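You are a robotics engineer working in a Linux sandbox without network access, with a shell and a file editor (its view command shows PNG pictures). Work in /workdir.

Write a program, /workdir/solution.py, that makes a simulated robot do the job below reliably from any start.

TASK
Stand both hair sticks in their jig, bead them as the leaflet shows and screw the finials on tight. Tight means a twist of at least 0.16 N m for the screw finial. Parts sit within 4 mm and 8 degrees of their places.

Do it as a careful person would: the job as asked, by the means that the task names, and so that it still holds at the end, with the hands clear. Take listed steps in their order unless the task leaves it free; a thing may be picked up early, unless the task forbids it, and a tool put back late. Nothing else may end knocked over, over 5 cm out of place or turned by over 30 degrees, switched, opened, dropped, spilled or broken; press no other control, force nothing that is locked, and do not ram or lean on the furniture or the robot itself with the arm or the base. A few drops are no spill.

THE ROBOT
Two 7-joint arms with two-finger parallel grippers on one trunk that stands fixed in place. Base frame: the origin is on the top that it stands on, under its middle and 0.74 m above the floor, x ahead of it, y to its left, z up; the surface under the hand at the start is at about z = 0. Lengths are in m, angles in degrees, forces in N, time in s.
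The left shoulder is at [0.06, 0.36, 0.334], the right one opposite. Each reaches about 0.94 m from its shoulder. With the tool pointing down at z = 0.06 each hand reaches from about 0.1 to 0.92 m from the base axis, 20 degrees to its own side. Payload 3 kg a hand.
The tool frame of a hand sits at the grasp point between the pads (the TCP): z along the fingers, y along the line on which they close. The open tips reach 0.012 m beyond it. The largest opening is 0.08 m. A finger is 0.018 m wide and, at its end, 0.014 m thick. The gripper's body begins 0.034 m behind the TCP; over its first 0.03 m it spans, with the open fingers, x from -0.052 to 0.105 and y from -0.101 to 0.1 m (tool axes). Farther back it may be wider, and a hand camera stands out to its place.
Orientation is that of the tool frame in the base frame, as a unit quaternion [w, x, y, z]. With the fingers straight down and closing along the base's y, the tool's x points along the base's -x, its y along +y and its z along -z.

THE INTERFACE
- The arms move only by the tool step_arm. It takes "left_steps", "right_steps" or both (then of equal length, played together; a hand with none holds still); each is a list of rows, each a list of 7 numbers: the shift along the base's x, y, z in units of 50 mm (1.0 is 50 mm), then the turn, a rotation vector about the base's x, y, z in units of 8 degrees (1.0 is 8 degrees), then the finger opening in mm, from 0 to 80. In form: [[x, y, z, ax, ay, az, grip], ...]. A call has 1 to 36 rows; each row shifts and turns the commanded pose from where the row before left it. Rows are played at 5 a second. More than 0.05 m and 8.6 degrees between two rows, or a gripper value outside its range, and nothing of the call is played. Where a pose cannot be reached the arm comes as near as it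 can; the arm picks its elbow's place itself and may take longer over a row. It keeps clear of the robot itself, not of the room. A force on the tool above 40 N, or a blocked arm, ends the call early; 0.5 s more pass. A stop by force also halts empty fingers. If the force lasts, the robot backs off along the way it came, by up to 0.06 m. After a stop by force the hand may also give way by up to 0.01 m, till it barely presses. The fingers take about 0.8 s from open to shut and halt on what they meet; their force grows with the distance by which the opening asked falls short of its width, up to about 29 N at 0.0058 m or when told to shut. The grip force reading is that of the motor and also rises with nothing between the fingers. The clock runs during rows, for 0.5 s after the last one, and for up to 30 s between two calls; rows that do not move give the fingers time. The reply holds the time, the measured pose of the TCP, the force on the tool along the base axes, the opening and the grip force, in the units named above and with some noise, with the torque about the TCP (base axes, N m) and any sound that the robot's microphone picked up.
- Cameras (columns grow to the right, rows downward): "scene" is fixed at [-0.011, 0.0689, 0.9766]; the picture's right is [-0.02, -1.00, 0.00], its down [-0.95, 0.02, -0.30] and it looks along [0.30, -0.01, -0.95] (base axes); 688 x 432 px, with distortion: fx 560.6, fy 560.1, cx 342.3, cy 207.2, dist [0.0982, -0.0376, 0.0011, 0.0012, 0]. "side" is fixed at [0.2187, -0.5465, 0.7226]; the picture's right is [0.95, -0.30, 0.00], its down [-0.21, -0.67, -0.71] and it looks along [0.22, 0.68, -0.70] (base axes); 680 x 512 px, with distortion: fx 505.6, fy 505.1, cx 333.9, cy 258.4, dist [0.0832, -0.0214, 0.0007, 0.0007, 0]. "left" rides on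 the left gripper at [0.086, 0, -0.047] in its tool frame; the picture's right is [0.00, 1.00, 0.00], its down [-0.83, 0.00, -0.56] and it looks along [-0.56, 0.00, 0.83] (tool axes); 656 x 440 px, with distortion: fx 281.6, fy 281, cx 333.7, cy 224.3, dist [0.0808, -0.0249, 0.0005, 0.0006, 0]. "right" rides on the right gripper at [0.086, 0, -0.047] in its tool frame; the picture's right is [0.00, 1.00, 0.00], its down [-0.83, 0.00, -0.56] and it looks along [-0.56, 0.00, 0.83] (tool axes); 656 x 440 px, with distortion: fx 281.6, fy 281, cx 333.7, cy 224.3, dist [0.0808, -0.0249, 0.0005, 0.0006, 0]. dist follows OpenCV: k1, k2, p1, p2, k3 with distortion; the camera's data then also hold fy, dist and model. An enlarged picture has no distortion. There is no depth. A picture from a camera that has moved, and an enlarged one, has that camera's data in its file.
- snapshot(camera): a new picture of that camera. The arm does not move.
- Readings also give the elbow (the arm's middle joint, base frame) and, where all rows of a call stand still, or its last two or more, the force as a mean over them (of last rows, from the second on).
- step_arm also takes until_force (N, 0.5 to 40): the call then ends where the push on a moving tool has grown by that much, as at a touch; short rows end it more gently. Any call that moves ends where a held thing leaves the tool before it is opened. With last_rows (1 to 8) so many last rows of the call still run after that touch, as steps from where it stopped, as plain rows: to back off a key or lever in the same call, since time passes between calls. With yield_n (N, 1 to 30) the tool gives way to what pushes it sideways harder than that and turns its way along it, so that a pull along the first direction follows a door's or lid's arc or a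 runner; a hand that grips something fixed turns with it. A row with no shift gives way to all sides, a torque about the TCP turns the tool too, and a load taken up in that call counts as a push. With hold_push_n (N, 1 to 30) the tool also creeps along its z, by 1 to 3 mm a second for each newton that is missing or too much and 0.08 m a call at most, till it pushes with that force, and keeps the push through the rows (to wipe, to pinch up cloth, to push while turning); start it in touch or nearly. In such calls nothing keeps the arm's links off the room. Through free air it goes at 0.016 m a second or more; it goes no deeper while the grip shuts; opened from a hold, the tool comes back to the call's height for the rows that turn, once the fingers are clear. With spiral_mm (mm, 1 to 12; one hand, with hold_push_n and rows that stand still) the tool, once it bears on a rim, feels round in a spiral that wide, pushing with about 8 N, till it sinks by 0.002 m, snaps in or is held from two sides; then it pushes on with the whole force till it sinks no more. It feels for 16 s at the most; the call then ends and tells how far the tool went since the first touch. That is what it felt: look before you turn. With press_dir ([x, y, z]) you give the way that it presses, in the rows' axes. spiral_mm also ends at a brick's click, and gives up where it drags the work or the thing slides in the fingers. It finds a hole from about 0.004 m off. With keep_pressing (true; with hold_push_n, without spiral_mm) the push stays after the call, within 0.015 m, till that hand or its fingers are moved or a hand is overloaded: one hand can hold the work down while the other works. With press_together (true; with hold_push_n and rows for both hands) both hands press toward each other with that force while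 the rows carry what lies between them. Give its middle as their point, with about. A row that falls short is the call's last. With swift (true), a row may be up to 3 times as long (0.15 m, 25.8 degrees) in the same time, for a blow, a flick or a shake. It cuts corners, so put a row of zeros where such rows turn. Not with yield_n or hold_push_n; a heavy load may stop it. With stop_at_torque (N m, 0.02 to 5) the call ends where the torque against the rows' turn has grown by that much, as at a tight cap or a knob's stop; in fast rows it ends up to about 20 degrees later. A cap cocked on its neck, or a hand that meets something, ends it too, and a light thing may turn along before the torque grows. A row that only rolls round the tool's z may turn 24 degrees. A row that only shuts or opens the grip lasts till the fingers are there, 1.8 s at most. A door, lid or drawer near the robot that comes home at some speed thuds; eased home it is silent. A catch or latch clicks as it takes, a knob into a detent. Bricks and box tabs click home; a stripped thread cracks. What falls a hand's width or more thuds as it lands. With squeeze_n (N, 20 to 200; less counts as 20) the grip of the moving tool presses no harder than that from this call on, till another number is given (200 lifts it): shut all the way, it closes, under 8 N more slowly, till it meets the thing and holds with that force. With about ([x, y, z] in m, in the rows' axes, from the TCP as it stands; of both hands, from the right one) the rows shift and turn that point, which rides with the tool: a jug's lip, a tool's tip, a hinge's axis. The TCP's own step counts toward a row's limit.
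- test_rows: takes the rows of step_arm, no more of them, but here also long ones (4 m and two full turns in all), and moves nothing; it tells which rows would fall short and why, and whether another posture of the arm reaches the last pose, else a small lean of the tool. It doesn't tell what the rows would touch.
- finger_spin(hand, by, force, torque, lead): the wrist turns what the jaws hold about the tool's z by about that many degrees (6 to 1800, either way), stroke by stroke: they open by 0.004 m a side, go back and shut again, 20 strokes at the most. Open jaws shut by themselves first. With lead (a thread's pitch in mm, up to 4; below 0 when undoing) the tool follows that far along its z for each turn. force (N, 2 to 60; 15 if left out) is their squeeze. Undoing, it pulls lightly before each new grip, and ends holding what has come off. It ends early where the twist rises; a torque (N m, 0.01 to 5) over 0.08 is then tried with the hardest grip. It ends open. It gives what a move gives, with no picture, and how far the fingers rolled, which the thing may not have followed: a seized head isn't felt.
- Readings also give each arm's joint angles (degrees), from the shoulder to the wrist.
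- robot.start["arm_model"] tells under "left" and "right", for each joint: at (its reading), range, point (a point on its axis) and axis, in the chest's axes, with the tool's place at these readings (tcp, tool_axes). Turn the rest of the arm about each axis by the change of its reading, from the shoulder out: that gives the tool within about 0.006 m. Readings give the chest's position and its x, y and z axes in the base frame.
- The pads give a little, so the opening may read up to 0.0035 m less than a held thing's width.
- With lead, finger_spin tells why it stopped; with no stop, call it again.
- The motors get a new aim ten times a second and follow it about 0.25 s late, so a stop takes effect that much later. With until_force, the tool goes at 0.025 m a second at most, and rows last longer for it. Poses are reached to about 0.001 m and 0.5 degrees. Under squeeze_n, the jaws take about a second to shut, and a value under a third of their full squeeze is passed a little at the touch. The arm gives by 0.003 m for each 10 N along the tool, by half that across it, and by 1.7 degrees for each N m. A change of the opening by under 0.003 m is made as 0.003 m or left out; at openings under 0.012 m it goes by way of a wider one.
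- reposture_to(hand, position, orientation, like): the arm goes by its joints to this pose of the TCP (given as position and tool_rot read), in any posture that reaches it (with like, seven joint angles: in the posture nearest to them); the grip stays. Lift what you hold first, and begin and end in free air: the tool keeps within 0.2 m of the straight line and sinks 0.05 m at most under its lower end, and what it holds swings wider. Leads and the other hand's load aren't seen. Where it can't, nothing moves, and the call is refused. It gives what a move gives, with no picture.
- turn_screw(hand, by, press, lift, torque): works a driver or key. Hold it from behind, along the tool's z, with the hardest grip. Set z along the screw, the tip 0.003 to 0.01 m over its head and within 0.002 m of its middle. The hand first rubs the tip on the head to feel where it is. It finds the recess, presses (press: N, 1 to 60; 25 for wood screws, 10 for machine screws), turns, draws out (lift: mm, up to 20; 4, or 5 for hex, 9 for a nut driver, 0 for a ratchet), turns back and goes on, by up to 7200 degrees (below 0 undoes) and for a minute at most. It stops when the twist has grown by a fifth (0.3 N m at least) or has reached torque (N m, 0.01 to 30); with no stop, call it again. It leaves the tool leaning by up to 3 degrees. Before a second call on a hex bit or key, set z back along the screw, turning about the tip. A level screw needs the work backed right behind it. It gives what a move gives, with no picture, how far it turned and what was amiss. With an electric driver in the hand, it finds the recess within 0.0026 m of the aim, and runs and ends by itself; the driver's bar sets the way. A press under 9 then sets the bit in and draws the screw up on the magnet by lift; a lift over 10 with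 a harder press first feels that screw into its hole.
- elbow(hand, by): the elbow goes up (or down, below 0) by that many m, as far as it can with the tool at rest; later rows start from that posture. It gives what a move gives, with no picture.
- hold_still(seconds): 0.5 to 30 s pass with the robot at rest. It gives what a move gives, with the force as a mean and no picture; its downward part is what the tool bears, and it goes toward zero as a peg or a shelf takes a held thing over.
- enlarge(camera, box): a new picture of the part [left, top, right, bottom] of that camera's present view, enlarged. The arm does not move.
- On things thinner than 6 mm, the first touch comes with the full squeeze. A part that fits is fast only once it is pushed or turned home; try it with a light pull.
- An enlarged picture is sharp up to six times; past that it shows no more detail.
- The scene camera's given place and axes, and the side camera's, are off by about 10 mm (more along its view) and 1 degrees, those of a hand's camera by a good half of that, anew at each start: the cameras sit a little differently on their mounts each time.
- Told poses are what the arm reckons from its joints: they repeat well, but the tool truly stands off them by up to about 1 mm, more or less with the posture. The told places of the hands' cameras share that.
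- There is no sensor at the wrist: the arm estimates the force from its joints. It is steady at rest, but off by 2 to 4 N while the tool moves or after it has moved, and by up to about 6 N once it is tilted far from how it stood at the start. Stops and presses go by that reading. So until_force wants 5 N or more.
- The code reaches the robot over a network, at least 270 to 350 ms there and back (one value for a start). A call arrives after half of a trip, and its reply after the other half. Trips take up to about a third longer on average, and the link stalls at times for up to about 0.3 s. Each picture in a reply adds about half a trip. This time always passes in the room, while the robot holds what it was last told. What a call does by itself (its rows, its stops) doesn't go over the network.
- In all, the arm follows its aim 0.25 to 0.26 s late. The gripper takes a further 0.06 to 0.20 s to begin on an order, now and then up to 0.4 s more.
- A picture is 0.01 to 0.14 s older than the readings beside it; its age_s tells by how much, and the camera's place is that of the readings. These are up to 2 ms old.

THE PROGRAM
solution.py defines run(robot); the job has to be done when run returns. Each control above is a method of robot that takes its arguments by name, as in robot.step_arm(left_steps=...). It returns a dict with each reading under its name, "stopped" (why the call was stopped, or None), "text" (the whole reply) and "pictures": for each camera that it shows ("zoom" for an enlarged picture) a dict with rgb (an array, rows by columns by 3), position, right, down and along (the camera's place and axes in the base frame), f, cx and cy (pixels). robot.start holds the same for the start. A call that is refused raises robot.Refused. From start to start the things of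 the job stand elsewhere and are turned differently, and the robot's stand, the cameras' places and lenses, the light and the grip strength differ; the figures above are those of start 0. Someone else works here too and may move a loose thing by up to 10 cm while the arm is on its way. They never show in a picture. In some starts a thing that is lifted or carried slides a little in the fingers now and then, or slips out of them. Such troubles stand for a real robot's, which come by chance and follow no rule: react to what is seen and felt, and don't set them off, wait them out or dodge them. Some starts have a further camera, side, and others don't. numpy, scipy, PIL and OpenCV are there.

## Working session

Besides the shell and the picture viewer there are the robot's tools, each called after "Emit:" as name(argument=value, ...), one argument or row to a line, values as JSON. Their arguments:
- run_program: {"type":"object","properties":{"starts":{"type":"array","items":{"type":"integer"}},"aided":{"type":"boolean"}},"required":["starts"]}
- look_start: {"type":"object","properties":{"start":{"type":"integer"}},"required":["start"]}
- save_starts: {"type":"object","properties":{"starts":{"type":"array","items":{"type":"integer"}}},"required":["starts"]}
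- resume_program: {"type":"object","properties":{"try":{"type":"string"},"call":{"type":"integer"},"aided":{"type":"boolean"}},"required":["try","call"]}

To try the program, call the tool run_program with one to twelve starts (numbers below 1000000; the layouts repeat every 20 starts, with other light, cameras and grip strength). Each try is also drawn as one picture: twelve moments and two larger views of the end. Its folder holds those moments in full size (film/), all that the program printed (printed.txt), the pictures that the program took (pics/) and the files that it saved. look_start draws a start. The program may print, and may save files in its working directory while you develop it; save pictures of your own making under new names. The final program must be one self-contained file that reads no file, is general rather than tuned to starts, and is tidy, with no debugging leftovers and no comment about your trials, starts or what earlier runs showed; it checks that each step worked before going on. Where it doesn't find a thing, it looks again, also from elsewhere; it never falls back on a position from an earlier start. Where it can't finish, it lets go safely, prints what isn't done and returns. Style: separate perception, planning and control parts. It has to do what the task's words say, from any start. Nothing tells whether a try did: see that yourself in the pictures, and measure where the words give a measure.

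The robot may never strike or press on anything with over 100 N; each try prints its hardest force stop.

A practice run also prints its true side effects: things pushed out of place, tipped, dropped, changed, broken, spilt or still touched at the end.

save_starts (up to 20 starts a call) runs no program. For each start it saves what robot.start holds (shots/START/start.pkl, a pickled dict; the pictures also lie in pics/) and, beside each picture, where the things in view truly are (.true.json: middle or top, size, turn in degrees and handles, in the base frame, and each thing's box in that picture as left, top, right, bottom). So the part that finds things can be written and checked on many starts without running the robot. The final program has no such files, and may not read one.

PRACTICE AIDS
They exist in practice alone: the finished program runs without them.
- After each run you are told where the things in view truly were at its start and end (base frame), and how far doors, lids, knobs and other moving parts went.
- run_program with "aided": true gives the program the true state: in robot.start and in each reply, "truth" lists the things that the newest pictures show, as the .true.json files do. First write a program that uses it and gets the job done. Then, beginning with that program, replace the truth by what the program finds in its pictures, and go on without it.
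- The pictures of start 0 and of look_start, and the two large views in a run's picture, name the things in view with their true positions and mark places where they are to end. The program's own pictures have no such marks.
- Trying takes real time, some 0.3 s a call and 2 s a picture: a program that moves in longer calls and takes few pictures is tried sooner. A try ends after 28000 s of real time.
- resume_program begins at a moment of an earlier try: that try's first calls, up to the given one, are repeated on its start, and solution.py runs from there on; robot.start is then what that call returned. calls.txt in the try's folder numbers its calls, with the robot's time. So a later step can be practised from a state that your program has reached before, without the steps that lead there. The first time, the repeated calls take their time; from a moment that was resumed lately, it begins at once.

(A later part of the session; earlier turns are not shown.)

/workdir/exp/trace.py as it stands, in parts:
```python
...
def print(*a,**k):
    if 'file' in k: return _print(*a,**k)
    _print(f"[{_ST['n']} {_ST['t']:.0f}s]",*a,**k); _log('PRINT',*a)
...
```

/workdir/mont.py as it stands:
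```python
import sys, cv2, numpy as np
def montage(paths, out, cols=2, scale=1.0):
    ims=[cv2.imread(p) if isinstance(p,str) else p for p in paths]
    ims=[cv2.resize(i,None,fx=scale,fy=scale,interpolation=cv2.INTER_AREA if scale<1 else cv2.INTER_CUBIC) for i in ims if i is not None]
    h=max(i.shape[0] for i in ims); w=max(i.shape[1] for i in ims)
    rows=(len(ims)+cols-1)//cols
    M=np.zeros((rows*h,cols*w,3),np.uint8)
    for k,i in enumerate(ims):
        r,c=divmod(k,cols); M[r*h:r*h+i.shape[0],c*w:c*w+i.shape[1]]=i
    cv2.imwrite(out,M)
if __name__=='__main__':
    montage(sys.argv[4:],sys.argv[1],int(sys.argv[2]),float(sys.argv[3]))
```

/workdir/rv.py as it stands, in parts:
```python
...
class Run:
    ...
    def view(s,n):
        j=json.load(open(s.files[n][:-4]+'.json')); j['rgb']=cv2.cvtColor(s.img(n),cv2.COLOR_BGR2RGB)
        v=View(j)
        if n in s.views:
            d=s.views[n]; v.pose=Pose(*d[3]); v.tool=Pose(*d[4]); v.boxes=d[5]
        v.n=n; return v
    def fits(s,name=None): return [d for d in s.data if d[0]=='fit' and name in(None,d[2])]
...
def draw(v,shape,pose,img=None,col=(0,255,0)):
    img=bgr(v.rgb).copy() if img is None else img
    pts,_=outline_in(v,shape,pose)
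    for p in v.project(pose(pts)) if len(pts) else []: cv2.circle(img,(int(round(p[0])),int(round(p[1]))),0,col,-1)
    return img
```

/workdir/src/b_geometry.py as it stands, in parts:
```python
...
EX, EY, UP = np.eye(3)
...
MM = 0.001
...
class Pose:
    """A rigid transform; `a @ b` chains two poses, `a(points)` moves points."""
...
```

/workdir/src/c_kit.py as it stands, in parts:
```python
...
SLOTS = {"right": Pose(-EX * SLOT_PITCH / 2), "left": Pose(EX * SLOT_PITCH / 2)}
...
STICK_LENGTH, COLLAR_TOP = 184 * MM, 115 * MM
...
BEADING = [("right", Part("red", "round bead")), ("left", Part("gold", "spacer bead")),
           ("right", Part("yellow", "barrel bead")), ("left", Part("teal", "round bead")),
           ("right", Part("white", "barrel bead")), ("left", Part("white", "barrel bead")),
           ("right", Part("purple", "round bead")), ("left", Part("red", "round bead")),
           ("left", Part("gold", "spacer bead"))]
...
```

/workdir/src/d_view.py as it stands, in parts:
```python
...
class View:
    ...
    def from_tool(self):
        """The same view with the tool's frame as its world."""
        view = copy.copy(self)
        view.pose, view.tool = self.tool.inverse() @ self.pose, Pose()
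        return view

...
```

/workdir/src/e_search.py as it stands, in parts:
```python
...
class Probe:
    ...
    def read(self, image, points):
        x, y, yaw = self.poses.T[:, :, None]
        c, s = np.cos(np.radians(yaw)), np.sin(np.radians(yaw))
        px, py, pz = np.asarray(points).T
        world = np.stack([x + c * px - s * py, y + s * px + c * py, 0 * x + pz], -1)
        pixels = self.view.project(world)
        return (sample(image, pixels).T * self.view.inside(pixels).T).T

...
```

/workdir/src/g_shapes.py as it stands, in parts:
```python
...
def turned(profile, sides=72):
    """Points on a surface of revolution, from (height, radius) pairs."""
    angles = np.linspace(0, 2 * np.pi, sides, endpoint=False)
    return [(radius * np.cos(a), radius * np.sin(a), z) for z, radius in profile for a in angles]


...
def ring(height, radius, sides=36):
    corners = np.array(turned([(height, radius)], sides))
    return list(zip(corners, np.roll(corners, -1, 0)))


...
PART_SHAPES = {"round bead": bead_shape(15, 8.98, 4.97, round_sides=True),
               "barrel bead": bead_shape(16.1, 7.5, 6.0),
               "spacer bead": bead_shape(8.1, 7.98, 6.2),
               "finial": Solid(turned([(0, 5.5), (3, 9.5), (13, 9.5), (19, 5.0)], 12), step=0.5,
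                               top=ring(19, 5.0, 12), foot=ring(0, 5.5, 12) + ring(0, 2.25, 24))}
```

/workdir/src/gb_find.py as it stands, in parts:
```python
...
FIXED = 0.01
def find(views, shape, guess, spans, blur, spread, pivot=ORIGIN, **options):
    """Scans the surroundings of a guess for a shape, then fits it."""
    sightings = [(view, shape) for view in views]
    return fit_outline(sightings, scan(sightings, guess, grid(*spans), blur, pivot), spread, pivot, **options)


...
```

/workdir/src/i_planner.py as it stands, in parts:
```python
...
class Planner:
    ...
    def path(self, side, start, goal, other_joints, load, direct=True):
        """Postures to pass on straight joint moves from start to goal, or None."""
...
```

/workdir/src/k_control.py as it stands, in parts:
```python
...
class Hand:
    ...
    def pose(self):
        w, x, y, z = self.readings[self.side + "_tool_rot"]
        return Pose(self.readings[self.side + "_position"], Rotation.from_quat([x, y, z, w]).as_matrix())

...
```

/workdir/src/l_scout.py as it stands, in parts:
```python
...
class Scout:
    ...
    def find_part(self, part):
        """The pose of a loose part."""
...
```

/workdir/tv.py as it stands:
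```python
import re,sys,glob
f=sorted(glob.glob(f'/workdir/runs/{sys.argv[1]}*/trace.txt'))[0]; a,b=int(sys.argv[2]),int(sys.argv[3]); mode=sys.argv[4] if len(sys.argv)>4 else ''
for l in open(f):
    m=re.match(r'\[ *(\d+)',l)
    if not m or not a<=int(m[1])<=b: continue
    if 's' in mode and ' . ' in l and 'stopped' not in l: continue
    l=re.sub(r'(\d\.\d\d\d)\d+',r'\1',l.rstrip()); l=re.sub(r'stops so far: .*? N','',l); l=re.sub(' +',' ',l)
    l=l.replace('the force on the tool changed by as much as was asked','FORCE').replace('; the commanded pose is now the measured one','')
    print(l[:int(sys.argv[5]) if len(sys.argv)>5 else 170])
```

View /workdir/tmp/m.png

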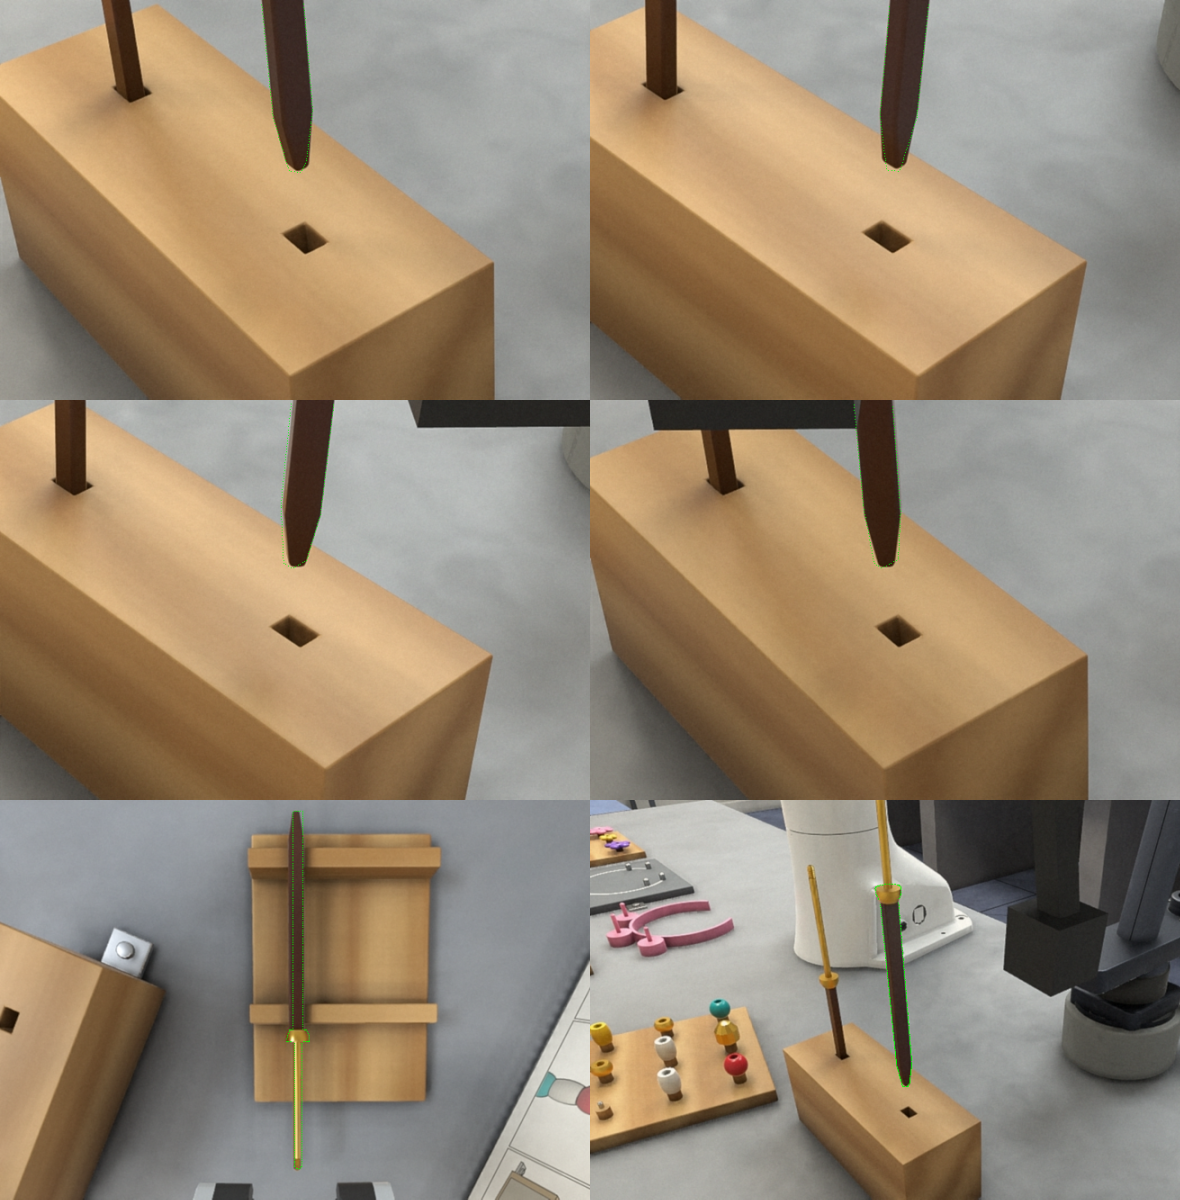

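```bash
cd /workdir && python3 tv.py 027_start92 385 600 s 175 | grep -v "to_look\|search" | head -70
```

```text
[387 707.0] find_part_again red round bead [387] sup 0.64 p (467.6 203.2 16.1) z [-0.834 -0.545 0.082] yaw -39.5 0.1s
[390 713.8] to_thread left way left cost 0.36 n 4 p (346.0 510.1 233.0) z [-0.96 -0.26 -0.08] j [-26. 26. 5. 115. -9. 124. -4.] 0.2s
[396 721.8] find_rod_tip [394, 396] sup 0.95 p (286.5 519.5 194.9) z [0. 0. 1.] yaw 0.0 0.2s
[397 721.8] find_held_part red round bead [397] sup 0.73 p (-8.3 0.0 4.4) z [ 0.997 0. -0.081] yaw 180.0 0.1s
[399 726.5] . l step thread_bead/set_on_rod (290.5 520.2 204.1) g16.7 F [4.0, -3.6, 3.2] Mz -0.21 gf 29.7 stopped in row 3 (left hand): FORCE; the commanded pose now lies on t
[404 731.5] find_rod_tip [402, 404] sup 0.93 p (286.4 519.5 194.5) z [0. 0. 1.] yaw 0.0 0.3s
[405 731.5] find_held_part red round bead [405] sup 0.74 p (-8.4 0.0 4.5) z [ 0.997 0. -0.081] yaw 180.0 0.2s
[407 736.6] . l step thread_bead/set_on_rod (289.3 520.4 204.3) g16.7 F [3.2, -3.3, 3.2] Mz -0.26 gf 30.0 stopped in row 3 (left hand): FORCE; the commanded pose now lies on t
[412 741.6] find_rod_tip [410, 412] sup 0.96 p (286.2 519.6 195.1) z [0. 0. 1.] yaw 0.0 0.3s
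[413 741.6] find_held_part red round bead [413] sup 0.80 p (-8.4 0.2 4.1) z [ 0.999 -0.026 -0.027] yaw -178.5 0.2s
[415 746.7] . l step thread_bead/set_on_rod (291.7 521.1 203.8) g16.7 F [4.8, -2.4, 4.6] Mz -0.31 gf 30.4 stopped in row 4 (left hand): FORCE; the commanded pose now lies on t
[420 751.7] find_rod_tip [418, 420] sup 0.91 p (285.9 519.5 194.0) z [0. 0. 1.] yaw 0.0 0.2s
[421 751.7] find_held_part red round bead [421] sup 0.72 p (-8.3 0.0 4.0) z [ 1. 0. -0.027] yaw -180.0 0.1s
[423 756.8] . l step thread_bead/set_on_rod (287.9 520.5 203.6) g16.7 F [3.5, -3.7, 3.0] Mz -0.29 gf 30.3 stopped in row 3 (left hand): FORCE; the commanded pose now lies on t
[428 761.8] find_rod_tip [426, 428] sup 0.93 p (286.8 519.6 195.0) z [0. 0. 1.] yaw 0.0 0.3s
[429 761.8] find_held_part red round bead [429] sup 0.80 p (-8.3 0.0 4.0) z [ 1. -0. -0.027] yaw -180.0 0.1s
[431 766.6] . l step thread_bead/set_on_rod (290.2 521.7 204.0) g16.7 F [4.6, -2.6, 3.2] Mz -0.22 gf 30.0 stopped in row 4 (left hand): FORCE; the commanded pose now lies on t
[436 771.5] find_rod_tip [434, 436] sup 0.94 p (286.4 519.4 194.7) z [0. 0. 1.] yaw 0.0 0.3s
[437 771.5] find_held_part red round bead [437] sup 0.75 p (-8.4 0.0 4.0) z [ 1. 0. -0.027] yaw -180.0 0.1s
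[439 776.4] . l step thread_bead/set_on_rod (290.2 519.4 203.7) g16.7 F [3.0, -2.4, 1.8] Mz -0.17 gf 30.1 stopped in row 4 (left hand): FORCE; the commanded pose now lies on t
[440 777.6] PRINT Trouble at 'thread a red round bead on the left stick': the red round bead does not go onto the rod
[441 779.6] to_lay left way left cost 0.24 n 2 p (500.0 199.0 105.0) z [ 0. -0. -1.] j [ 17. 12. 3. 144. -1. 25. 54.] 0.7s
[456 807.5] find_seated_part red round bead [454, 456] sup 0.00 p (283.7 520.0 165.8) z [-0. -0. 1.] yaw 0.0 0.1s
[465 822.2] board ['gold finial', 'gold finial']
[469 828.9] find_stray_part red round bead [469] sup 0.95 p (501.8 198.9 -1.4) z [0.023 0.036 0.999] yaw 15.0 0.7s
[474 837.0] find_stray_part red round bead [472, 474] sup 0.89 p (500.7 198.8 1.2) z [ 0.041 -0.006 0.999] yaw 30.0 1.5s
[474 837.0] to_take_part red round bead way left cost 1.77 n 2 p (501.5 198.7 50.7) z [-0.17 0.3 -0.94] j [ 22. 25. 1. 130. -18. 43. -22.]; (501.2 198.8 0.2) yaw 30.0 6.7s
[483 860.4] find_part_again red round bead [483] sup 0.80 p (501.1 198.1 0.2) z [ 0.041 -0.006 0.999] yaw 30.0 0.0s
[486 867.2] to_thread left way left cost 2.84 n 4 p (300.0 498.2 240.4) z [-0.29 -0.13 -0.95] j [-15. -31. -14. 160. -9. 69. 9.] 0.2s
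[492 874.3] find_rod_tip [490, 492] sup 0.89 p (285.2 519.3 195.5) z [0. 0. 1.] yaw 0.0 0.2s
[493 874.3] find_held_part red round bead [493] sup 0.93 p (-4.5 0.0 13.6) z [ 0.318 0. -0.948] yaw 180.0 0.1s
[499 884.9] find_seated_part red round bead [499] sup 0.92 p (286.1 519.5 164.0) z [0. 0. 1.] yaw -0.0 0.0s
[499 884.9] ===== thread a gold spacer bead on the left stick
[507 896.1] board ['gold finial', 'gold finial']
[511 902.7] find_stray_part gold spacer bead [511] sup 0.88 p (459.8 197.8 10.1) z [-0.008 -0.018 -1. ] yaw 180.0 0.5s
[516 911.0] find_stray_part gold spacer bead [514, 516] sup 0.96 p (460.2 199.1 0.9) z [ 0.015 -0. 1. ] yaw 15.0 1.0s
[516 911.0] to_take_part gold spacer bead None 0.9s
[516 911.0] to_fetch_part gold spacer bead way right cost 0.49 n 2 p (460.7 199.1 48.1) z [ 0. 0. -1.] j [53. 47. 2. 93. -2. 41. 37.] 1.0s
[519 916.9] find_part_again gold spacer bead [519] sup 0.94 p (461.1 199.5 0.1) z [ 0.015 -0. 1. ] yaw 15.0 0.0s
[522 923.8] to_lay right way right cost 0.34 n 2 p (460.0 199.0 105.0) z [ 0. -0. -1.] j [53. 40. 2. 94. -2. 46. 37.] 0.7s
[532 937.5] find_stray_part gold spacer bead [532] sup 0.92 p (459.3 199.5 6.4) z [-0.009 -0.004 -1. ] yaw 165.0 0.5s
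[537 944.5] find_stray_part gold spacer bead [535, 537] sup 0.94 p (458.9 199.2 8.7) z [-0.011 -0.007 -1. ] yaw 165.0 1.1s
[537 944.5] to_take_part gold spacer bead None 0.9s
[537 944.5] to_fetch_part gold spacer bead way right cost 0.43 n 2 p (459.0 199.3 48.2) z [ 0. 0. -1.] j [ 54. 46. 1. 93. -1. 41. -107.] 1.0s
[542 955.5] find_part_again gold spacer bead [542] sup 0.98 p (458.1 199.7 8.2) z [-0.011 -0.007 -1. ] yaw 165.0 0.0s
[545 962.3] to_lay right way right cost 0.14 n 2 p (500.0 199.0 105.0) z [ 0. -0. -1.] j [ 64. 45. -15. 86. 14. 50. 2.] 0.6s
[556 979.2] find_stray_part gold spacer bead [556] sup 0.94 p (500.2 198.6 5.3) z [-0.013 -0.006 -1. ] yaw 165.0 0.5s
[561 986.4] find_stray_part gold spacer bead [559, 561] sup 0.92 p (499.3 197.8 0.8) z [0.007 0.016 1. ] yaw 15.0 1.1s
[561 986.4] to_take_part gold spacer bead None 0.8s
[561 986.4] to_fetch_part gold spacer bead way right cost 0.07 n 2 p (499.6 198.2 48.1) z [ 0. 0. -1.] j [ 62. 51. -12. 85. 14. 45. 10.] 1.0s
[565 993.4] find_part_again gold spacer bead [565] sup 0.92 p (499.9 198.5 0.1) z [0.007 0.016 1. ] yaw 15.0 0.0s
[568 1000.1] to_lay right way right cost 0.02 n 2 p (500.0 199.0 105.0) z [ 0. 0. -1.] j [ 62. 45. -13. 87. 12. 49. 11.] 0.7s
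[578 1013.6] find_stray_part gold spacer bead [578] sup 0.49 p (329.2 217.0 9.0) z [ 0.781 0.625 -0.021] yaw 133.1 0.5s
[579 1013.6] find_stray_part gold spacer bead [579] sup 0.94 p (500.5 199.1 6.2) z [-0.016 -0.01 -1. ] yaw 180.0 0.6s
[584 1022.0] find_stray_part gold spacer bead [582, 584] sup 0.93 p (499.9 198.6 0.5) z [0.007 0.009 1. ] yaw 15.0 1.1s
[584 1022.0] PRINT Trouble at 'thread a gold spacer bead on the left stick': no hand can bring the gold spacer bead to the rod
[594 1041.4] find_seated_part gold spacer bead [592, 594] sup 0.00 p (280.5 522.6 180.7) z [ 0. -0. 1.] yaw 0.0 0.1s
```

```bash
cd /workdir && python3 tv.py 027_start92 345 388 s 175 | grep -v "to_look\|search" | head -20;  python3 tv.py 027_start92 1069 1200 s 175 | grep  "to_take_part\|to_lay\|to_thread\|find_held\|find_part_again" | head -20; python3 - <<'E'
exec(open('rv.py').read())
r=Run('027_start92')
ims=[]
sh=PART_SHAPES['round bead']
for f in r.fits():
    if 360<f[1]<=397 and f[2] in('find_stray_part','find_part_again'):
        for n in f[3]:
            v=r.view(n); ims.append(draw(v,sh,Pose(*f[6])))
f=[f for f in r.fits('find_held_part') if f[1]==397][0]; v=r.view(397).from_tool(); ims.append(draw(v,sh,Pose(*f[6])))
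montage(ims,'/workdir/tmp/m.png',2,0.8)
E
```

```text
[346 633.8] find_rod_tip [344, 346] sup 0.76 p (285.8 438.4 195.2) z [0. 0. 1.] yaw 0.0 0.2s
[347 633.8] find_held_part purple round bead [347] sup 0.81 p (2.9 -0.1 10.5) z [-0.244 0. -0.97 ] yaw 180.0 0.2s
[353 644.0] find_seated_part purple round bead [353] sup 0.68 p (285.8 438.7 172.8) z [-0. 0. 1.] yaw 0.0 0.0s
[353 644.0] ===== thread a red round bead on the left stick
[353 644.0] to_take_part red round bead way left cost 8.91 n 2 p (218.4 341.9 66.3) z [-0.24 -0.04 -0.97] j [-46. 23. 58. 161. 143. -24. 58.]; (218.4 341.9 19.8) yaw -0.0 4.2s
[353 644.0] to_fetch_part red round bead way right cost 1.63 n 2 p (218.4 341.9 66.3) z [-0.24 -0.02 -0.97] j [ 44. 64. 44. 76. -31. 60. -98.] 3.5s
[359 660.9] find_part_again red round bead [359] sup 0.85 p (216.6 341.6 19.8) z [-0. 0. 1.] yaw -0.0 0.0s
[362 667.7] to_lay right way right cost 0.62 n 2 p (460.0 199.0 105.0) z [-0.24 -0.02 -0.97] j [ 51. 45. 1. 83. 11. 61. -140.] 0.7s
[367 676.8] . r step put_away/lay_down (460.2 199.5 19.4) g15.8 F [-1.2, 0.7, 2.2] Mz 0.04 gf 30.0 stopped in row 8 (right hand): FORCE; the commanded pose now lies on the row
[374 684.3] find_stray_part red round bead [374] sup 0.96 p (460.1 197.2 3.6) z [-0.024 -0.029 0.999] yaw 15.0 0.8s
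[379 691.3] find_stray_part red round bead [377, 379] sup 0.82 p (455.5 195.0 17.3) z [ 0.834 0.545 -0.082] yaw 140.5 1.5s
[379 691.3] to_take_part red round bead way left cost 1.23 n 2 p (461.8 199.1 55.7) z [ 0. 0. -1.] j [-22. 22. 37. 146. -41. 20. 84.]; (468.0 203.2 16.1) yaw -39.5 0.6s
[387 707.0] find_part_again red round bead [387] sup 0.64 p (467.6 203.2 16.1) z [-0.834 -0.545 0.082] yaw -39.5 0.1s
[1098 1883.6] to_take_part gold spacer bead way left cost 0.87 n 2 p (499.0 198.4 48.4) z [ 0. 0. -1.] j [ 52. 24. -26. 141. 32. 20. 27.]; (499.2 198.4 0.4) yaw -15.0 0.7s
[1104 1896.0] find_part_again gold spacer bead [1104] sup 0.76 p (499.4 198.7 0.4) z [-0.054 -0.003 0.999] yaw -15.0 0.0s
[1107 1902.8] to_thread left way left cost 3.76 n 4 p (310.1 513.0 233.1) z [-0.04 -0.04 -1. ] j [-36. -38. 5. 169. 5. 52. 40.] 0.2s
[1115 1912.0] find_held_part gold spacer bead [1115] sup 0.82 p (-1.4 0.1 13.3) z [ 0.051 -0. -0.999] yaw -180.0 0.2s
[1121 1921.8] to_take_part gold finial way left cost 8.98 n 2 p (209.1 292.0 66.4) z [-0.3 -0.05 -0.95] j [-35. 28. 58. 158. 148. -26. 63.]; (209.1 292.0 20.4) yaw -10.1 12.1s
[1130 1952.8] find_part_again gold finial [1130] sup 0.99 p (208.9 293.0 20.4) z [0. 0. 1.] yaw -10.1 0.1s
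[1133 1959.8] to_lay right way right cost 0.66 n 2 p (460.0 199.0 105.0) z [-0.24 -0.02 -0.97] j [ 50. 45. 2. 83. 10. 61. -139.] 0.3s
[1149 1987.1] to_take_part gold finial way left cost 1.80 n 2 p (341.3 216.5 67.1) z [-0.31 0.18 -0.93] j [ 27. 7. 0. 157. -2. 37. -181.]; (341.4 216.5 21.1) yaw 19.2 22.9s
[1155 2025.2] find_part_again gold finial [1155] sup 0.91 p (342.2 216.2 21.1) z [-0.007 0.003 1. ] yaw 19.2 0.1s
[1165 2040.5] find_held_part gold finial [1165] sup 0.67 p (2.6 0.2 11.0) z [-0.365 -0. -0.931] yaw 173.5 0.2s
```

View /workdir/tmp/m.png

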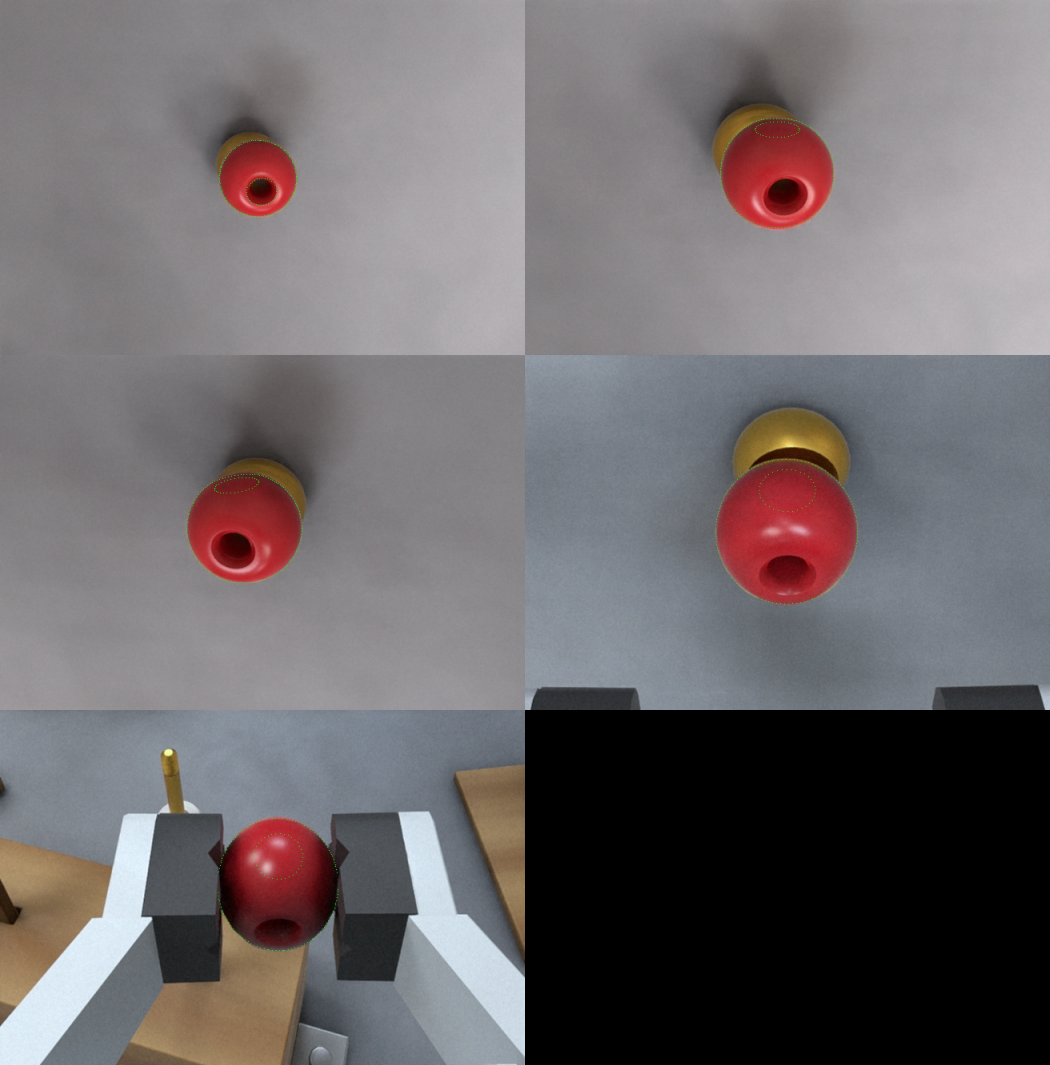

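```bash
cd /workdir && cat dev.py; cat src/d_view.py src/b_geometry.py; du -sh runs; df -h . | tail -1
```

```text
import glob, os, pickle, cv2, numpy as np
_ns=globals()
for f in sorted(glob.glob('/workdir/src/*.py')):
    exec(compile(open(f).read(),f,'exec'),_ns)
from mont import montage
def bgr(rgb): return cv2.cvtColor(np.ascontiguousarray(rgb),cv2.COLOR_RGB2BGR)
def load_start(s): return pickle.load(open(f'/workdir/shots/{s}/start.pkl','rb'))
np.set_printoptions(precision=4,suppress=True,linewidth=160)
import json
def truth(s):
    T={}
    for f in glob.glob(f'/workdir/shots/{s}/pics/*.true.json'):
        for t in json.load(open(f))['things']: T[(t['name'],tuple(t['centre']))]=t
    return list(T.values())
def true_layout(s):
    T=truth(s); out={}
    st=[t for t in T if t['name']=='hair stick']
    yaw=st[0]['yaw']-90; c=np.mean([t['centre'] for t in st],0)
    out['rest']=Pose.flat(c[0],c[1],yaw)@Pose((-0.0165,0,0))
    f=[t for t in T if t['name']=='screw finial']; b=[t for t in T if t['name']=='barrel bead']
    yaw=b[0]['yaw']; P=[t['centre'] for t in T if t['name']=='round bead']
    c=np.mean(P,0)+turn(UP,yaw)@np.array([0.0125,0,0]); out['board']=Pose.flat(c[0],c[1],yaw)
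    l=[t for t in T if t['name']=='leaflet'][0]; out['leaflet']=Pose.flat(l['centre'][0],l['centre'][1],l['yaw'])@Pose((0,-.0965,0))
    return out


# ======================================================================================
# Perception: pictures
# ======================================================================================

class View:
    """A picture with its lens and the pose of its camera (x right, y down, z along).

    A hand camera's view also has the tool's pose, and boxes in the tool's frame that hide things.
    """

    def __init__(self, picture):
        self.rgb = np.asarray(picture["rgb"])
        self.height, self.width = self.rgb.shape[:2]
        self.pose = Pose(picture["position"],
                         orthonormal([picture["right"], picture["down"], picture["along"]]))
        self.tool, self.boxes = Pose(), np.zeros((0, 2, 3))
        self.f = np.array([picture["f"], picture.get("fy", picture["f"])], float)
        self.centre = np.array([picture["cx"], picture["cy"]], float)
        self.dist = np.array(picture.get("dist", np.zeros(5)), float)
        self.smooth = cv2.GaussianBlur(self.rgb.astype(np.float32), (0, 0), 0.8)
        self.blurred = {}

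    def from_tool(self):
        """The same view with the tool's frame as its world."""
        view = copy.copy(self)
        view.pose, view.tool = self.tool.inverse() @ self.pose, Pose()
        return view

    @cached_property
    def logs(self):
        """Log colours, balanced on the grey of the table."""
        logs = np.log(self.smooth + 8)
        tint = (logs - logs[..., 1:2])[::4, ::4].reshape(-1, 3)
        grey = tint[abs(tint).max(1) < 0.18]
        return logs - (np.median(grey, 0) if len(grey) > 0.05 * len(tint) else 0)

    @cached_property
    def light(self):
        return np.ascontiguousarray(self.logs[..., 1])

    @cached_property
    def chroma(self):
        """Log red over green and log blue over green."""
        return np.ascontiguousarray(self.logs[..., ::2] - self.logs[..., 1:2])

    @cached_property
    def warm(self):
        red, blue = self.chroma.transpose(2, 0, 1)
        return np.clip((red - blue - 0.18) / 0.2, 0, 1)

    @cached_property
    def unlike_wood(self):
        return np.clip(np.linalg.norm(self.chroma - np.float32(COLOURS["wood"]), axis=-1) / 0.5, 0, 1)

    @cached_property
    def thin(self):
        """0 to 1: how much a pixel differs from its surroundings, as those of a stick do."""
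        return np.clip(np.linalg.norm(self.logs - cv2.GaussianBlur(self.logs, (0, 0), 8), axis=-1) / 0.5, 0, 1)

    def slopes(self, blur):
        """The products xx, xy and yy of the colours' slopes, at a blur given in pixels."""
        blur = round(max(blur, 1.0), 1)
        if blur not in self.blurred:
            soft = cv2.GaussianBlur(self.smooth, (0, 0), blur)
            dx, dy = (cv2.Sobel(soft, -1, *order) * (blur / 3.2) for order in ((1, 0), (0, 1)))
            self.blurred[blur] = np.float32(np.stack([(dx * dx).sum(-1), (dx * dy).sum(-1), (dy * dy).sum(-1)], -1))
        return self.blurred[blur]

    def hides(self, points):
        """Which points lie behind the hand."""
        eye, local = self.tool.inverse()(self.pose.p), self.tool.inverse()(points)
        cuts = (self.boxes - eye) / (local - eye + 1e-12)[:, None, None]
        enter, leave = cuts.min(2).max(-1), cuts.max(2).min(-1)
        return ((enter < leave) & (enter < 1) & (leave > 0)).any(-1)

    def project(self, points):
        local = self.pose.inverse()(points)
        depth = np.maximum(local[..., 2], 1e-4)
        x, y = local[..., 0] / depth, local[..., 1] / depth
        k1, k2, p1, p2, k3 = self.dist
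        r2 = np.minimum(x * x + y * y, 2.5)
        radial = 1 + r2 * (k1 + r2 * (k2 + r2 * k3))
        bent = np.stack([x * radial + 2 * p1 * x * y + p2 * (r2 + 2 * x * x),
                         y * radial + p1 * (r2 + 2 * y * y) + 2 * p2 * x * y], -1)
        return bent * self.f + self.centre

    def rays(self, pixels):
        pixels = np.asarray(pixels, float)
        plain = ((pixels - self.centre) / self.f).reshape(-1, 1, 2)
        plain = cv2.undistortPoints(plain, np.eye(3), self.dist).reshape(pixels.shape)
        return unit(np.concatenate([plain, np.ones(plain.shape[:-1] + (1,))], -1) @ self.pose.rot.T)

    def at_height(self, pixels, z):
        rays = self.rays(pixels)
        return self.pose.p + rays * ((z - self.pose.p[2]) / rays[..., 2:])

    def inside(self, pixels, margin=0):
        return ((pixels[..., 0] >= margin) & (pixels[..., 0] <= self.width - 1 - margin)
                & (pixels[..., 1] >= margin) & (pixels[..., 1] <= self.height - 1 - margin))

    def scale(self, point):
        """Pixels per metre at a point."""
        return self.f[0] / max(float((np.asarray(point) - self.pose.p) @ self.pose.z), 1e-3)


def sample(image, pixels):
    """Bilinear values of an image at an array of pixel positions."""
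    flat = np.asarray(pixels, np.float32).reshape(-1, 2)
    pad = -len(flat) % 1024
    grid = np.concatenate([flat, np.zeros((pad, 2), np.float32)]).reshape(-1, 1024, 2)
    values = cv2.remap(image, grid, None, cv2.INTER_LINEAR, borderMode=cv2.BORDER_REPLICATE)
    values = values.reshape((-1,) + image.shape[2:])[:len(flat)]
    return values.reshape(pixels.shape[:-1] + image.shape[2:])

# ======================================================================================
# Geometry
# ======================================================================================

EX, EY, UP = np.eye(3)
ORIGIN = np.zeros(3)
MM = 0.001


def unit(v):
    v = np.asarray(v, float)
    return v / np.linalg.norm(v, axis=-1, keepdims=True)


def turn(axis, degrees):
    return Rotation.from_rotvec(unit(axis) * np.radians(degrees)).as_matrix()


def rotvec(rot):
    return Rotation.from_matrix(rot).as_rotvec()


def angle_between(a, b):
    return float(np.degrees(np.arccos(np.clip(unit(a) @ unit(b), -1, 1))))


def turn_onto(a, b):
    """The smallest rotation that takes direction a to direction b."""
    axis = np.cross(unit(a), unit(b))
    return turn(axis, angle_between(a, b)) if np.linalg.norm(axis) > 1e-9 else np.eye(3)


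def heading_of(direction):
    return float(np.degrees(np.arctan2(direction[1], direction[0])))


def wrap(degrees, period=360.0):
    return (degrees + period / 2) % period - period / 2


class Pose:
    """A rigid transform; `a @ b` chains two poses, `a(points)` moves points."""

    def __init__(self, p=(0, 0, 0), rot=None):
        self.p = np.array(p, float)
        self.rot = np.eye(3) if rot is None else np.array(rot, float)

    @staticmethod
    def flat(x, y, yaw, z=0.0):
        return Pose((x, y, z), turn(UP, yaw))

    @staticmethod
    def small(twist):
        """From a shift in mm and a rotation vector in degrees."""
        twist = np.asarray(twist, float)
        return Pose(twist[:3] * MM, Rotation.from_rotvec(np.radians(twist[3:])).as_matrix())

    def __matmul__(self, other):
        return Pose(self.p + self.rot @ other.p, self.rot @ other.rot)

    def __call__(self, points):
        return np.asarray(points, float) @ self.rot.T + self.p

    def inverse(self):
        return Pose(-self.rot.T @ self.p, self.rot.T)

    def shifted(self, step):
        return Pose(self.p + step, self.rot)

    def turned(self, rot, about=None):
        about = self.p if about is None else about
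        return Pose(about + rot @ (self.p - about), rot @ self.rot)

    def toward(self, other, share):
        spin = Rotation.from_rotvec(share * rotvec(other.rot @ self.rot.T)).as_matrix()
        return Pose(self.p + share * (other.p - self.p), spin @ self.rot)

    def gap(self, other):
        """Distance in m and angle in degrees to another pose."""
        return (float(np.linalg.norm(other.p - self.p)),
                float(np.degrees(np.linalg.norm(rotvec(other.rot @ self.rot.T)))))

    @property
    def twist(self):
        """The shift in mm and the rotation vector in degrees."""
        return np.r_[self.p / MM, np.degrees(rotvec(self.rot))]

    @property
    def x(self):
        return self.rot[:, 0]

    @property
    def y(self):
        return self.rot[:, 1]

    @property
    def z(self):
        return self.rot[:, 2]

    @property
    def yaw(self):
        return heading_of(self.x)


def orthonormal(columns):
    u, _, vt = np.linalg.svd(np.array(columns, float).T)
    return u @ vt
2.9G	runs
/dev/vda        252G  4.3G   77G   6% /
```

```bash
cd /workdir && cat >> rv.py <<'E'
import re
def steps_of(r):
    out=[]
    for l in open(r.dir+'/trace.txt'):
        m=re.match(r'\[ *(\d+) .*===== (.*)',l)
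        if m: out.append((int(m[1]),m[2]))
    return out
def step_at(r,n): return [t for k,t in steps_of(r) if k<n][-1]
def beads_at(r,n):
    done=[t for k,t in steps_of(r) if k<n][:-1]
    return {name:[p for nm,p in BEADING if nm==name and f"thread a {p} on the {name} stick" in done][:sum(t.startswith('thread') and t.endswith(name+' stick') for t in done)] for name in SLOTS}
def all_runs(pat='02[67]'): return [Run(os.path.basename(d)) for d in sorted(glob.glob(f'/workdir/runs/{pat}_*')) if os.path.exists(d+'/data.pkl')]
E
cat > tmp/tip.py <<'E'
exec(open('rv.py').read())
class Tip(Solid):
    def __init__(s,length):
        super().__init__(turned([(-length / MM-5, 2.0), (-1.2, 2.0), (0, 1.0)], 32), step=0.3, top=ring(0, 1.0, 18)); s.length=length
    def outline(s,eye):
        p,t=super().outline(eye); k=p[:,2]>-s.length; return p[k],t[k]
def new(views,guess,bare):
    shape=Tip(min(bare-1.5*MM,25*MM))
    spans = (0, 5, 0.4), (1, 5, 0.4), (2, 1.5, 0.5)
    return find(views, shape, Pose(np.r_[guess.p[:2],0.195]), spans, 0.25, (2, 2, 1, 1, 1, FIXED), reaches=(6, 4, 3, 2))
rows=[]
for r in all_runs():
    for f in r.fits('find_rod_tip'):
        if f[7]<0.4: continue
        t=step_at(r,f[1]); name='left' if 'left' in t else 'right'
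        bare=STICK_LENGTH-COLLAR_TOP-sum(p.height for p in beads_at(r,f[1])[name])
        if bare>0.03: continue
        views=[r.view(n) for n in f[3]]
        g=new(views,Pose(*f[5][0]),bare)
        rows.append((bare*1000,f[7],f[6][0][2]*1000,g.support,g.pose.p[2]*1000,np.linalg.norm((g.pose.p-f[6][0])[:2])*1000))
        if abs(rows[-1][4]-195)>1 or g.support<0.6 or rows[-1][5]>0.7: print(r.dir[-11:],f[1],np.round(rows[-1],2))
R=np.array(rows)
for b in sorted(set(R[:,0].round())):
    X=R[R[:,0].round()==b]; print(b,len(X),'old sup %.2f z %.2f±%.2f new sup %.2f z %.2f±%.2f'%(X[:,1].mean(),X[:,2].mean(),X[:,2].std(),X[:,3].mean(),X[:,4].mean(),X[:,4].std()))
E
time python3 - < tmp/tip.py
```

```text
026_start66 485 [ 30.     0.9  193.55   0.9  193.96   0.  ]
026_start66 505 [ 15.     0.82 193.86   0.84 193.93   0.05]
026_start66 525 [  7.     0.6  194.55   0.9  196.11   0.08]
026_start66 817 [  7.     0.65 193.95   0.71 193.98   0.03]
027_start80 435 [  7.     0.58 192.24   0.76 193.7    0.11]
027_start92 420 [ 30.     0.91 193.97   0.92 193.97   0.  ]
027_start92 1359 [  7.     0.59 193.22   0.53 194.78   1.78]
027_start95 663 [  7.     0.62 192.71   0.43 196.37   3.23]
7.0 39 old sup 0.72 z 194.53±0.92 new sup 0.82 z 195.14±0.54
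15.0 20 old sup 0.84 z 195.00±0.46 new sup 0.90 z 195.01±0.46
22.0 22 old sup 0.84 z 195.03±0.36 new sup 0.91 z 195.10±0.37
30.0 27 old sup 0.89 z 195.08±0.51 new sup 0.92 z 195.11±0.47
real	0m19.909s
user	0m18.888s
sys	0m1.226s
```

```bash
cd /workdir && cat > tmp/tip2.py <<'E'
exec(open('tmp/tip.py').read().split('rows=[]')[0])
ims=[]
for rn,n in (('027_start80',435),('027_start92',1359),('027_start95',663)):
    r=Run(rn); f=[f for f in r.fits('find_rod_tip') if f[1]==n][0]
    views=[r.view(k) for k in f[3]]; g=new(views,Pose(*f[5][0]),0.007)
    print(g.pose.p,g.pose.z,f[6][0])
    for v in views: ims.append(draw(v,Tip(0.0055),g.pose,draw(v,Tip(0.0055),Pose(*f[6]),col=(255,0,0))))
montage(ims,'/workdir/tmp/m.png',2,0.9)
E
python3 - < tmp/tip2.py
```

```text
[0.2847 0.1208 0.1937] [-0.0105 -0.0041  0.9999] [0.2848 0.1208 0.1922]
[0.286  0.5178 0.1948] [-0.0091  0.0093  0.9999] [0.2851 0.5193 0.1932]
[0.233  0.0178 0.1964] [ 0.0071 -0.0012  1.    ] [0.2347 0.0206 0.1927]
```

View /workdir/tmp/m.png

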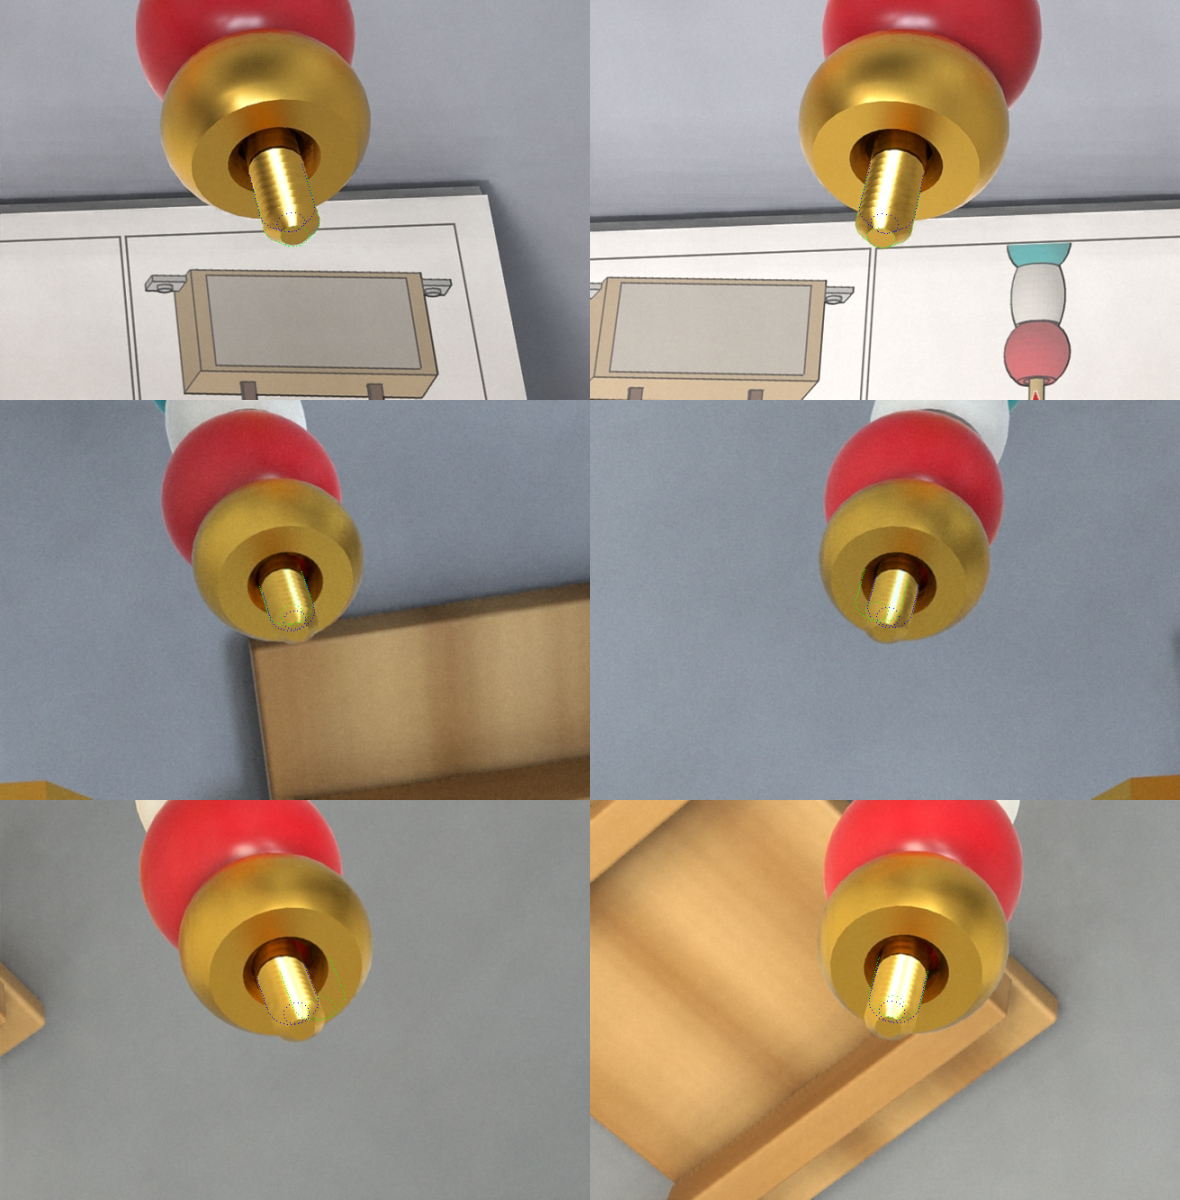

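```bash
cd /workdir && cat > tmp/tip3.py <<'E'
exec(open('tmp/tip.py').read().split('rows=[]')[0])
def new2(views,guess,bare,bead):
    tip=np.r_[guess.p[:2],0.195]
    down=UP*(bare+bead.height)
    b=find_part(views,bead,Pose(tip-down),(5,5,1.5))
    shape=Tip(min(bare-1.5*MM,25*MM))
    t=find(views, shape, Pose(b.pose.p+down), ((0,.8,.4),(1,.8,.4)), 0.25, (.4, .4, .2, 1, 1, FIXED), reaches=(4, 3, 2))
    return b,Pose(b.pose.p+down),t
rows=[]
for r in all_runs():
    for f in r.fits('find_rod_tip'):
        if f[7]<0.4: continue
        t=step_at(r,f[1]); name='left' if 'left' in t else 'right'
        beads=beads_at(r,f[1])[name]
        bare=STICK_LENGTH-COLLAR_TOP-sum(p.height for p in beads)
        if bare>0.016: continue
        views=[r.view(n) for n in f[3]]
        g=new(views,Pose(*f[5][0]),bare)
        b,bt,t=new2(views,Pose(*f[5][0]),bare,beads[-1])
        rows.append((bare*1000+(name=='left')*100,b.support,bt.p[2]*1000,t.support,t.pose.p[2]*1000,np.linalg.norm((t.pose.p-bt.p)[:2])*1000,np.linalg.norm((t.pose.p-g.pose.p)[:2])*1000,g.support,g.pose.p[2]*1000))
        if b.support<0.7 or t.support<0.65 or rows[-1][6]>0.5: print(r.dir[-11:],f[1],np.round(rows[-1],2))
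R=np.array(rows)
for b in sorted(set(R[:,0].round())):
    X=R[R[:,0].round()==b]; print(b,len(X),X.mean(0).round(2)[1:],X.std(0).round(2)[1:], 'dz',(X[:,2]-X[:,8]).mean().round(2),(X[:,2]-X[:,8]).std().round(2))
E
time python3 - < tmp/tip3.py
```

```text
026_start62 325 [115.     0.6  195.44   0.87 195.69   0.63   0.02   0.88 195.71]
026_start64 308 [  7.     0.63 194.76   0.76 194.88   0.58   0.01   0.76 194.88]
026_start65 434 [107.     0.67 195.33   0.77 195.67   0.58   0.03   0.8  195.73]
026_start66 505 [115.     0.56 193.68   0.86 193.87   0.17   0.02   0.84 193.93]
026_start66 525 [  7.     0.63 195.74   0.93 196.02   0.46   0.04   0.9  196.11]
026_start66 575 [  7.     0.41 194.16   0.72 193.86   0.1    0.02   0.67 194.49]
026_start66 817 [107.     0.63 193.57   0.72 193.67   0.44   0.     0.71 193.98]
026_start70 410 [107.     0.52 194.81   0.72 195.01   0.56   0.02   0.69 195.06]
026_start76 424 [  7.     0.69 195.66   0.85 195.72   0.58   0.01   0.89 195.72]
027_start83 409 [107.     0.69 194.42   0.8  194.73   0.3    0.04   0.79 194.81]
027_start87 316 [115.     0.68 194.69   0.87 194.89   0.52   0.01   0.87 194.92]
027_start87 336 [  7.     0.63 194.96   0.67 194.97   0.16   0.02   0.67 195.  ]
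027_start88 306 [  7.     0.53 194.9    0.69 194.77   0.34   0.01   0.7  194.8 ]
027_start91 314 [  7.     0.67 195.17   0.78 195.34   0.57   0.03   0.79 195.33]
027_start92 1114 [115.     0.64 195.06   0.86 195.36   0.45   0.02   0.88 195.41]
027_start92 1359 [107.     0.61 194.81   0.66 194.84   0.16   1.95   0.53 194.78]
027_start94 314 [  7.     0.67 195.55   0.8  195.63   0.28   0.01   0.8  195.64]
027_start94 408 [107.     0.57 195.26   0.75 195.58   0.49   0.03   0.76 195.61]
027_start95 537 [115.     0.51 194.5    0.89 194.7    0.46   0.01   0.89 194.78]
027_start95 663 [107.     0.87 194.35   0.96 194.79   0.37   3.22   0.43 196.37]
027_start98 296 [115.     0.48 194.58   0.79 195.06   0.44   0.06   0.78 194.86]
027_start98 316 [  7.     0.47 195.55   0.74 195.74   0.46   0.     0.75 195.33]
027_start99 315 [  7.     0.69 194.27   0.81 194.36   0.62   0.01   0.77 194.25]
027_start99 414 [107.     0.55 194.86   0.7  195.27   0.62   0.08   0.74 195.37]
7.0 21 [  0.72 195.08   0.85 195.13   0.39   0.01   0.85 195.15] [0.13 0.47 0.1  0.53 0.18 0.01 0.11 0.47] dz -0.07 0.13
107.0 18 [  0.73 194.72   0.82 194.99   0.44   0.32   0.79 195.14] [0.12 0.55 0.1  0.59 0.15 0.83 0.14 0.62] dz -0.42 0.4
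115.0 20 [  0.73 194.7    0.9  194.98   0.46   0.02   0.9  195.01] [0.11 0.47 0.05 0.47 0.13 0.01 0.05 0.46] dz -0.31 0.08
real	0m22.987s
user	0m22.617s
sys	0m0.994s
```

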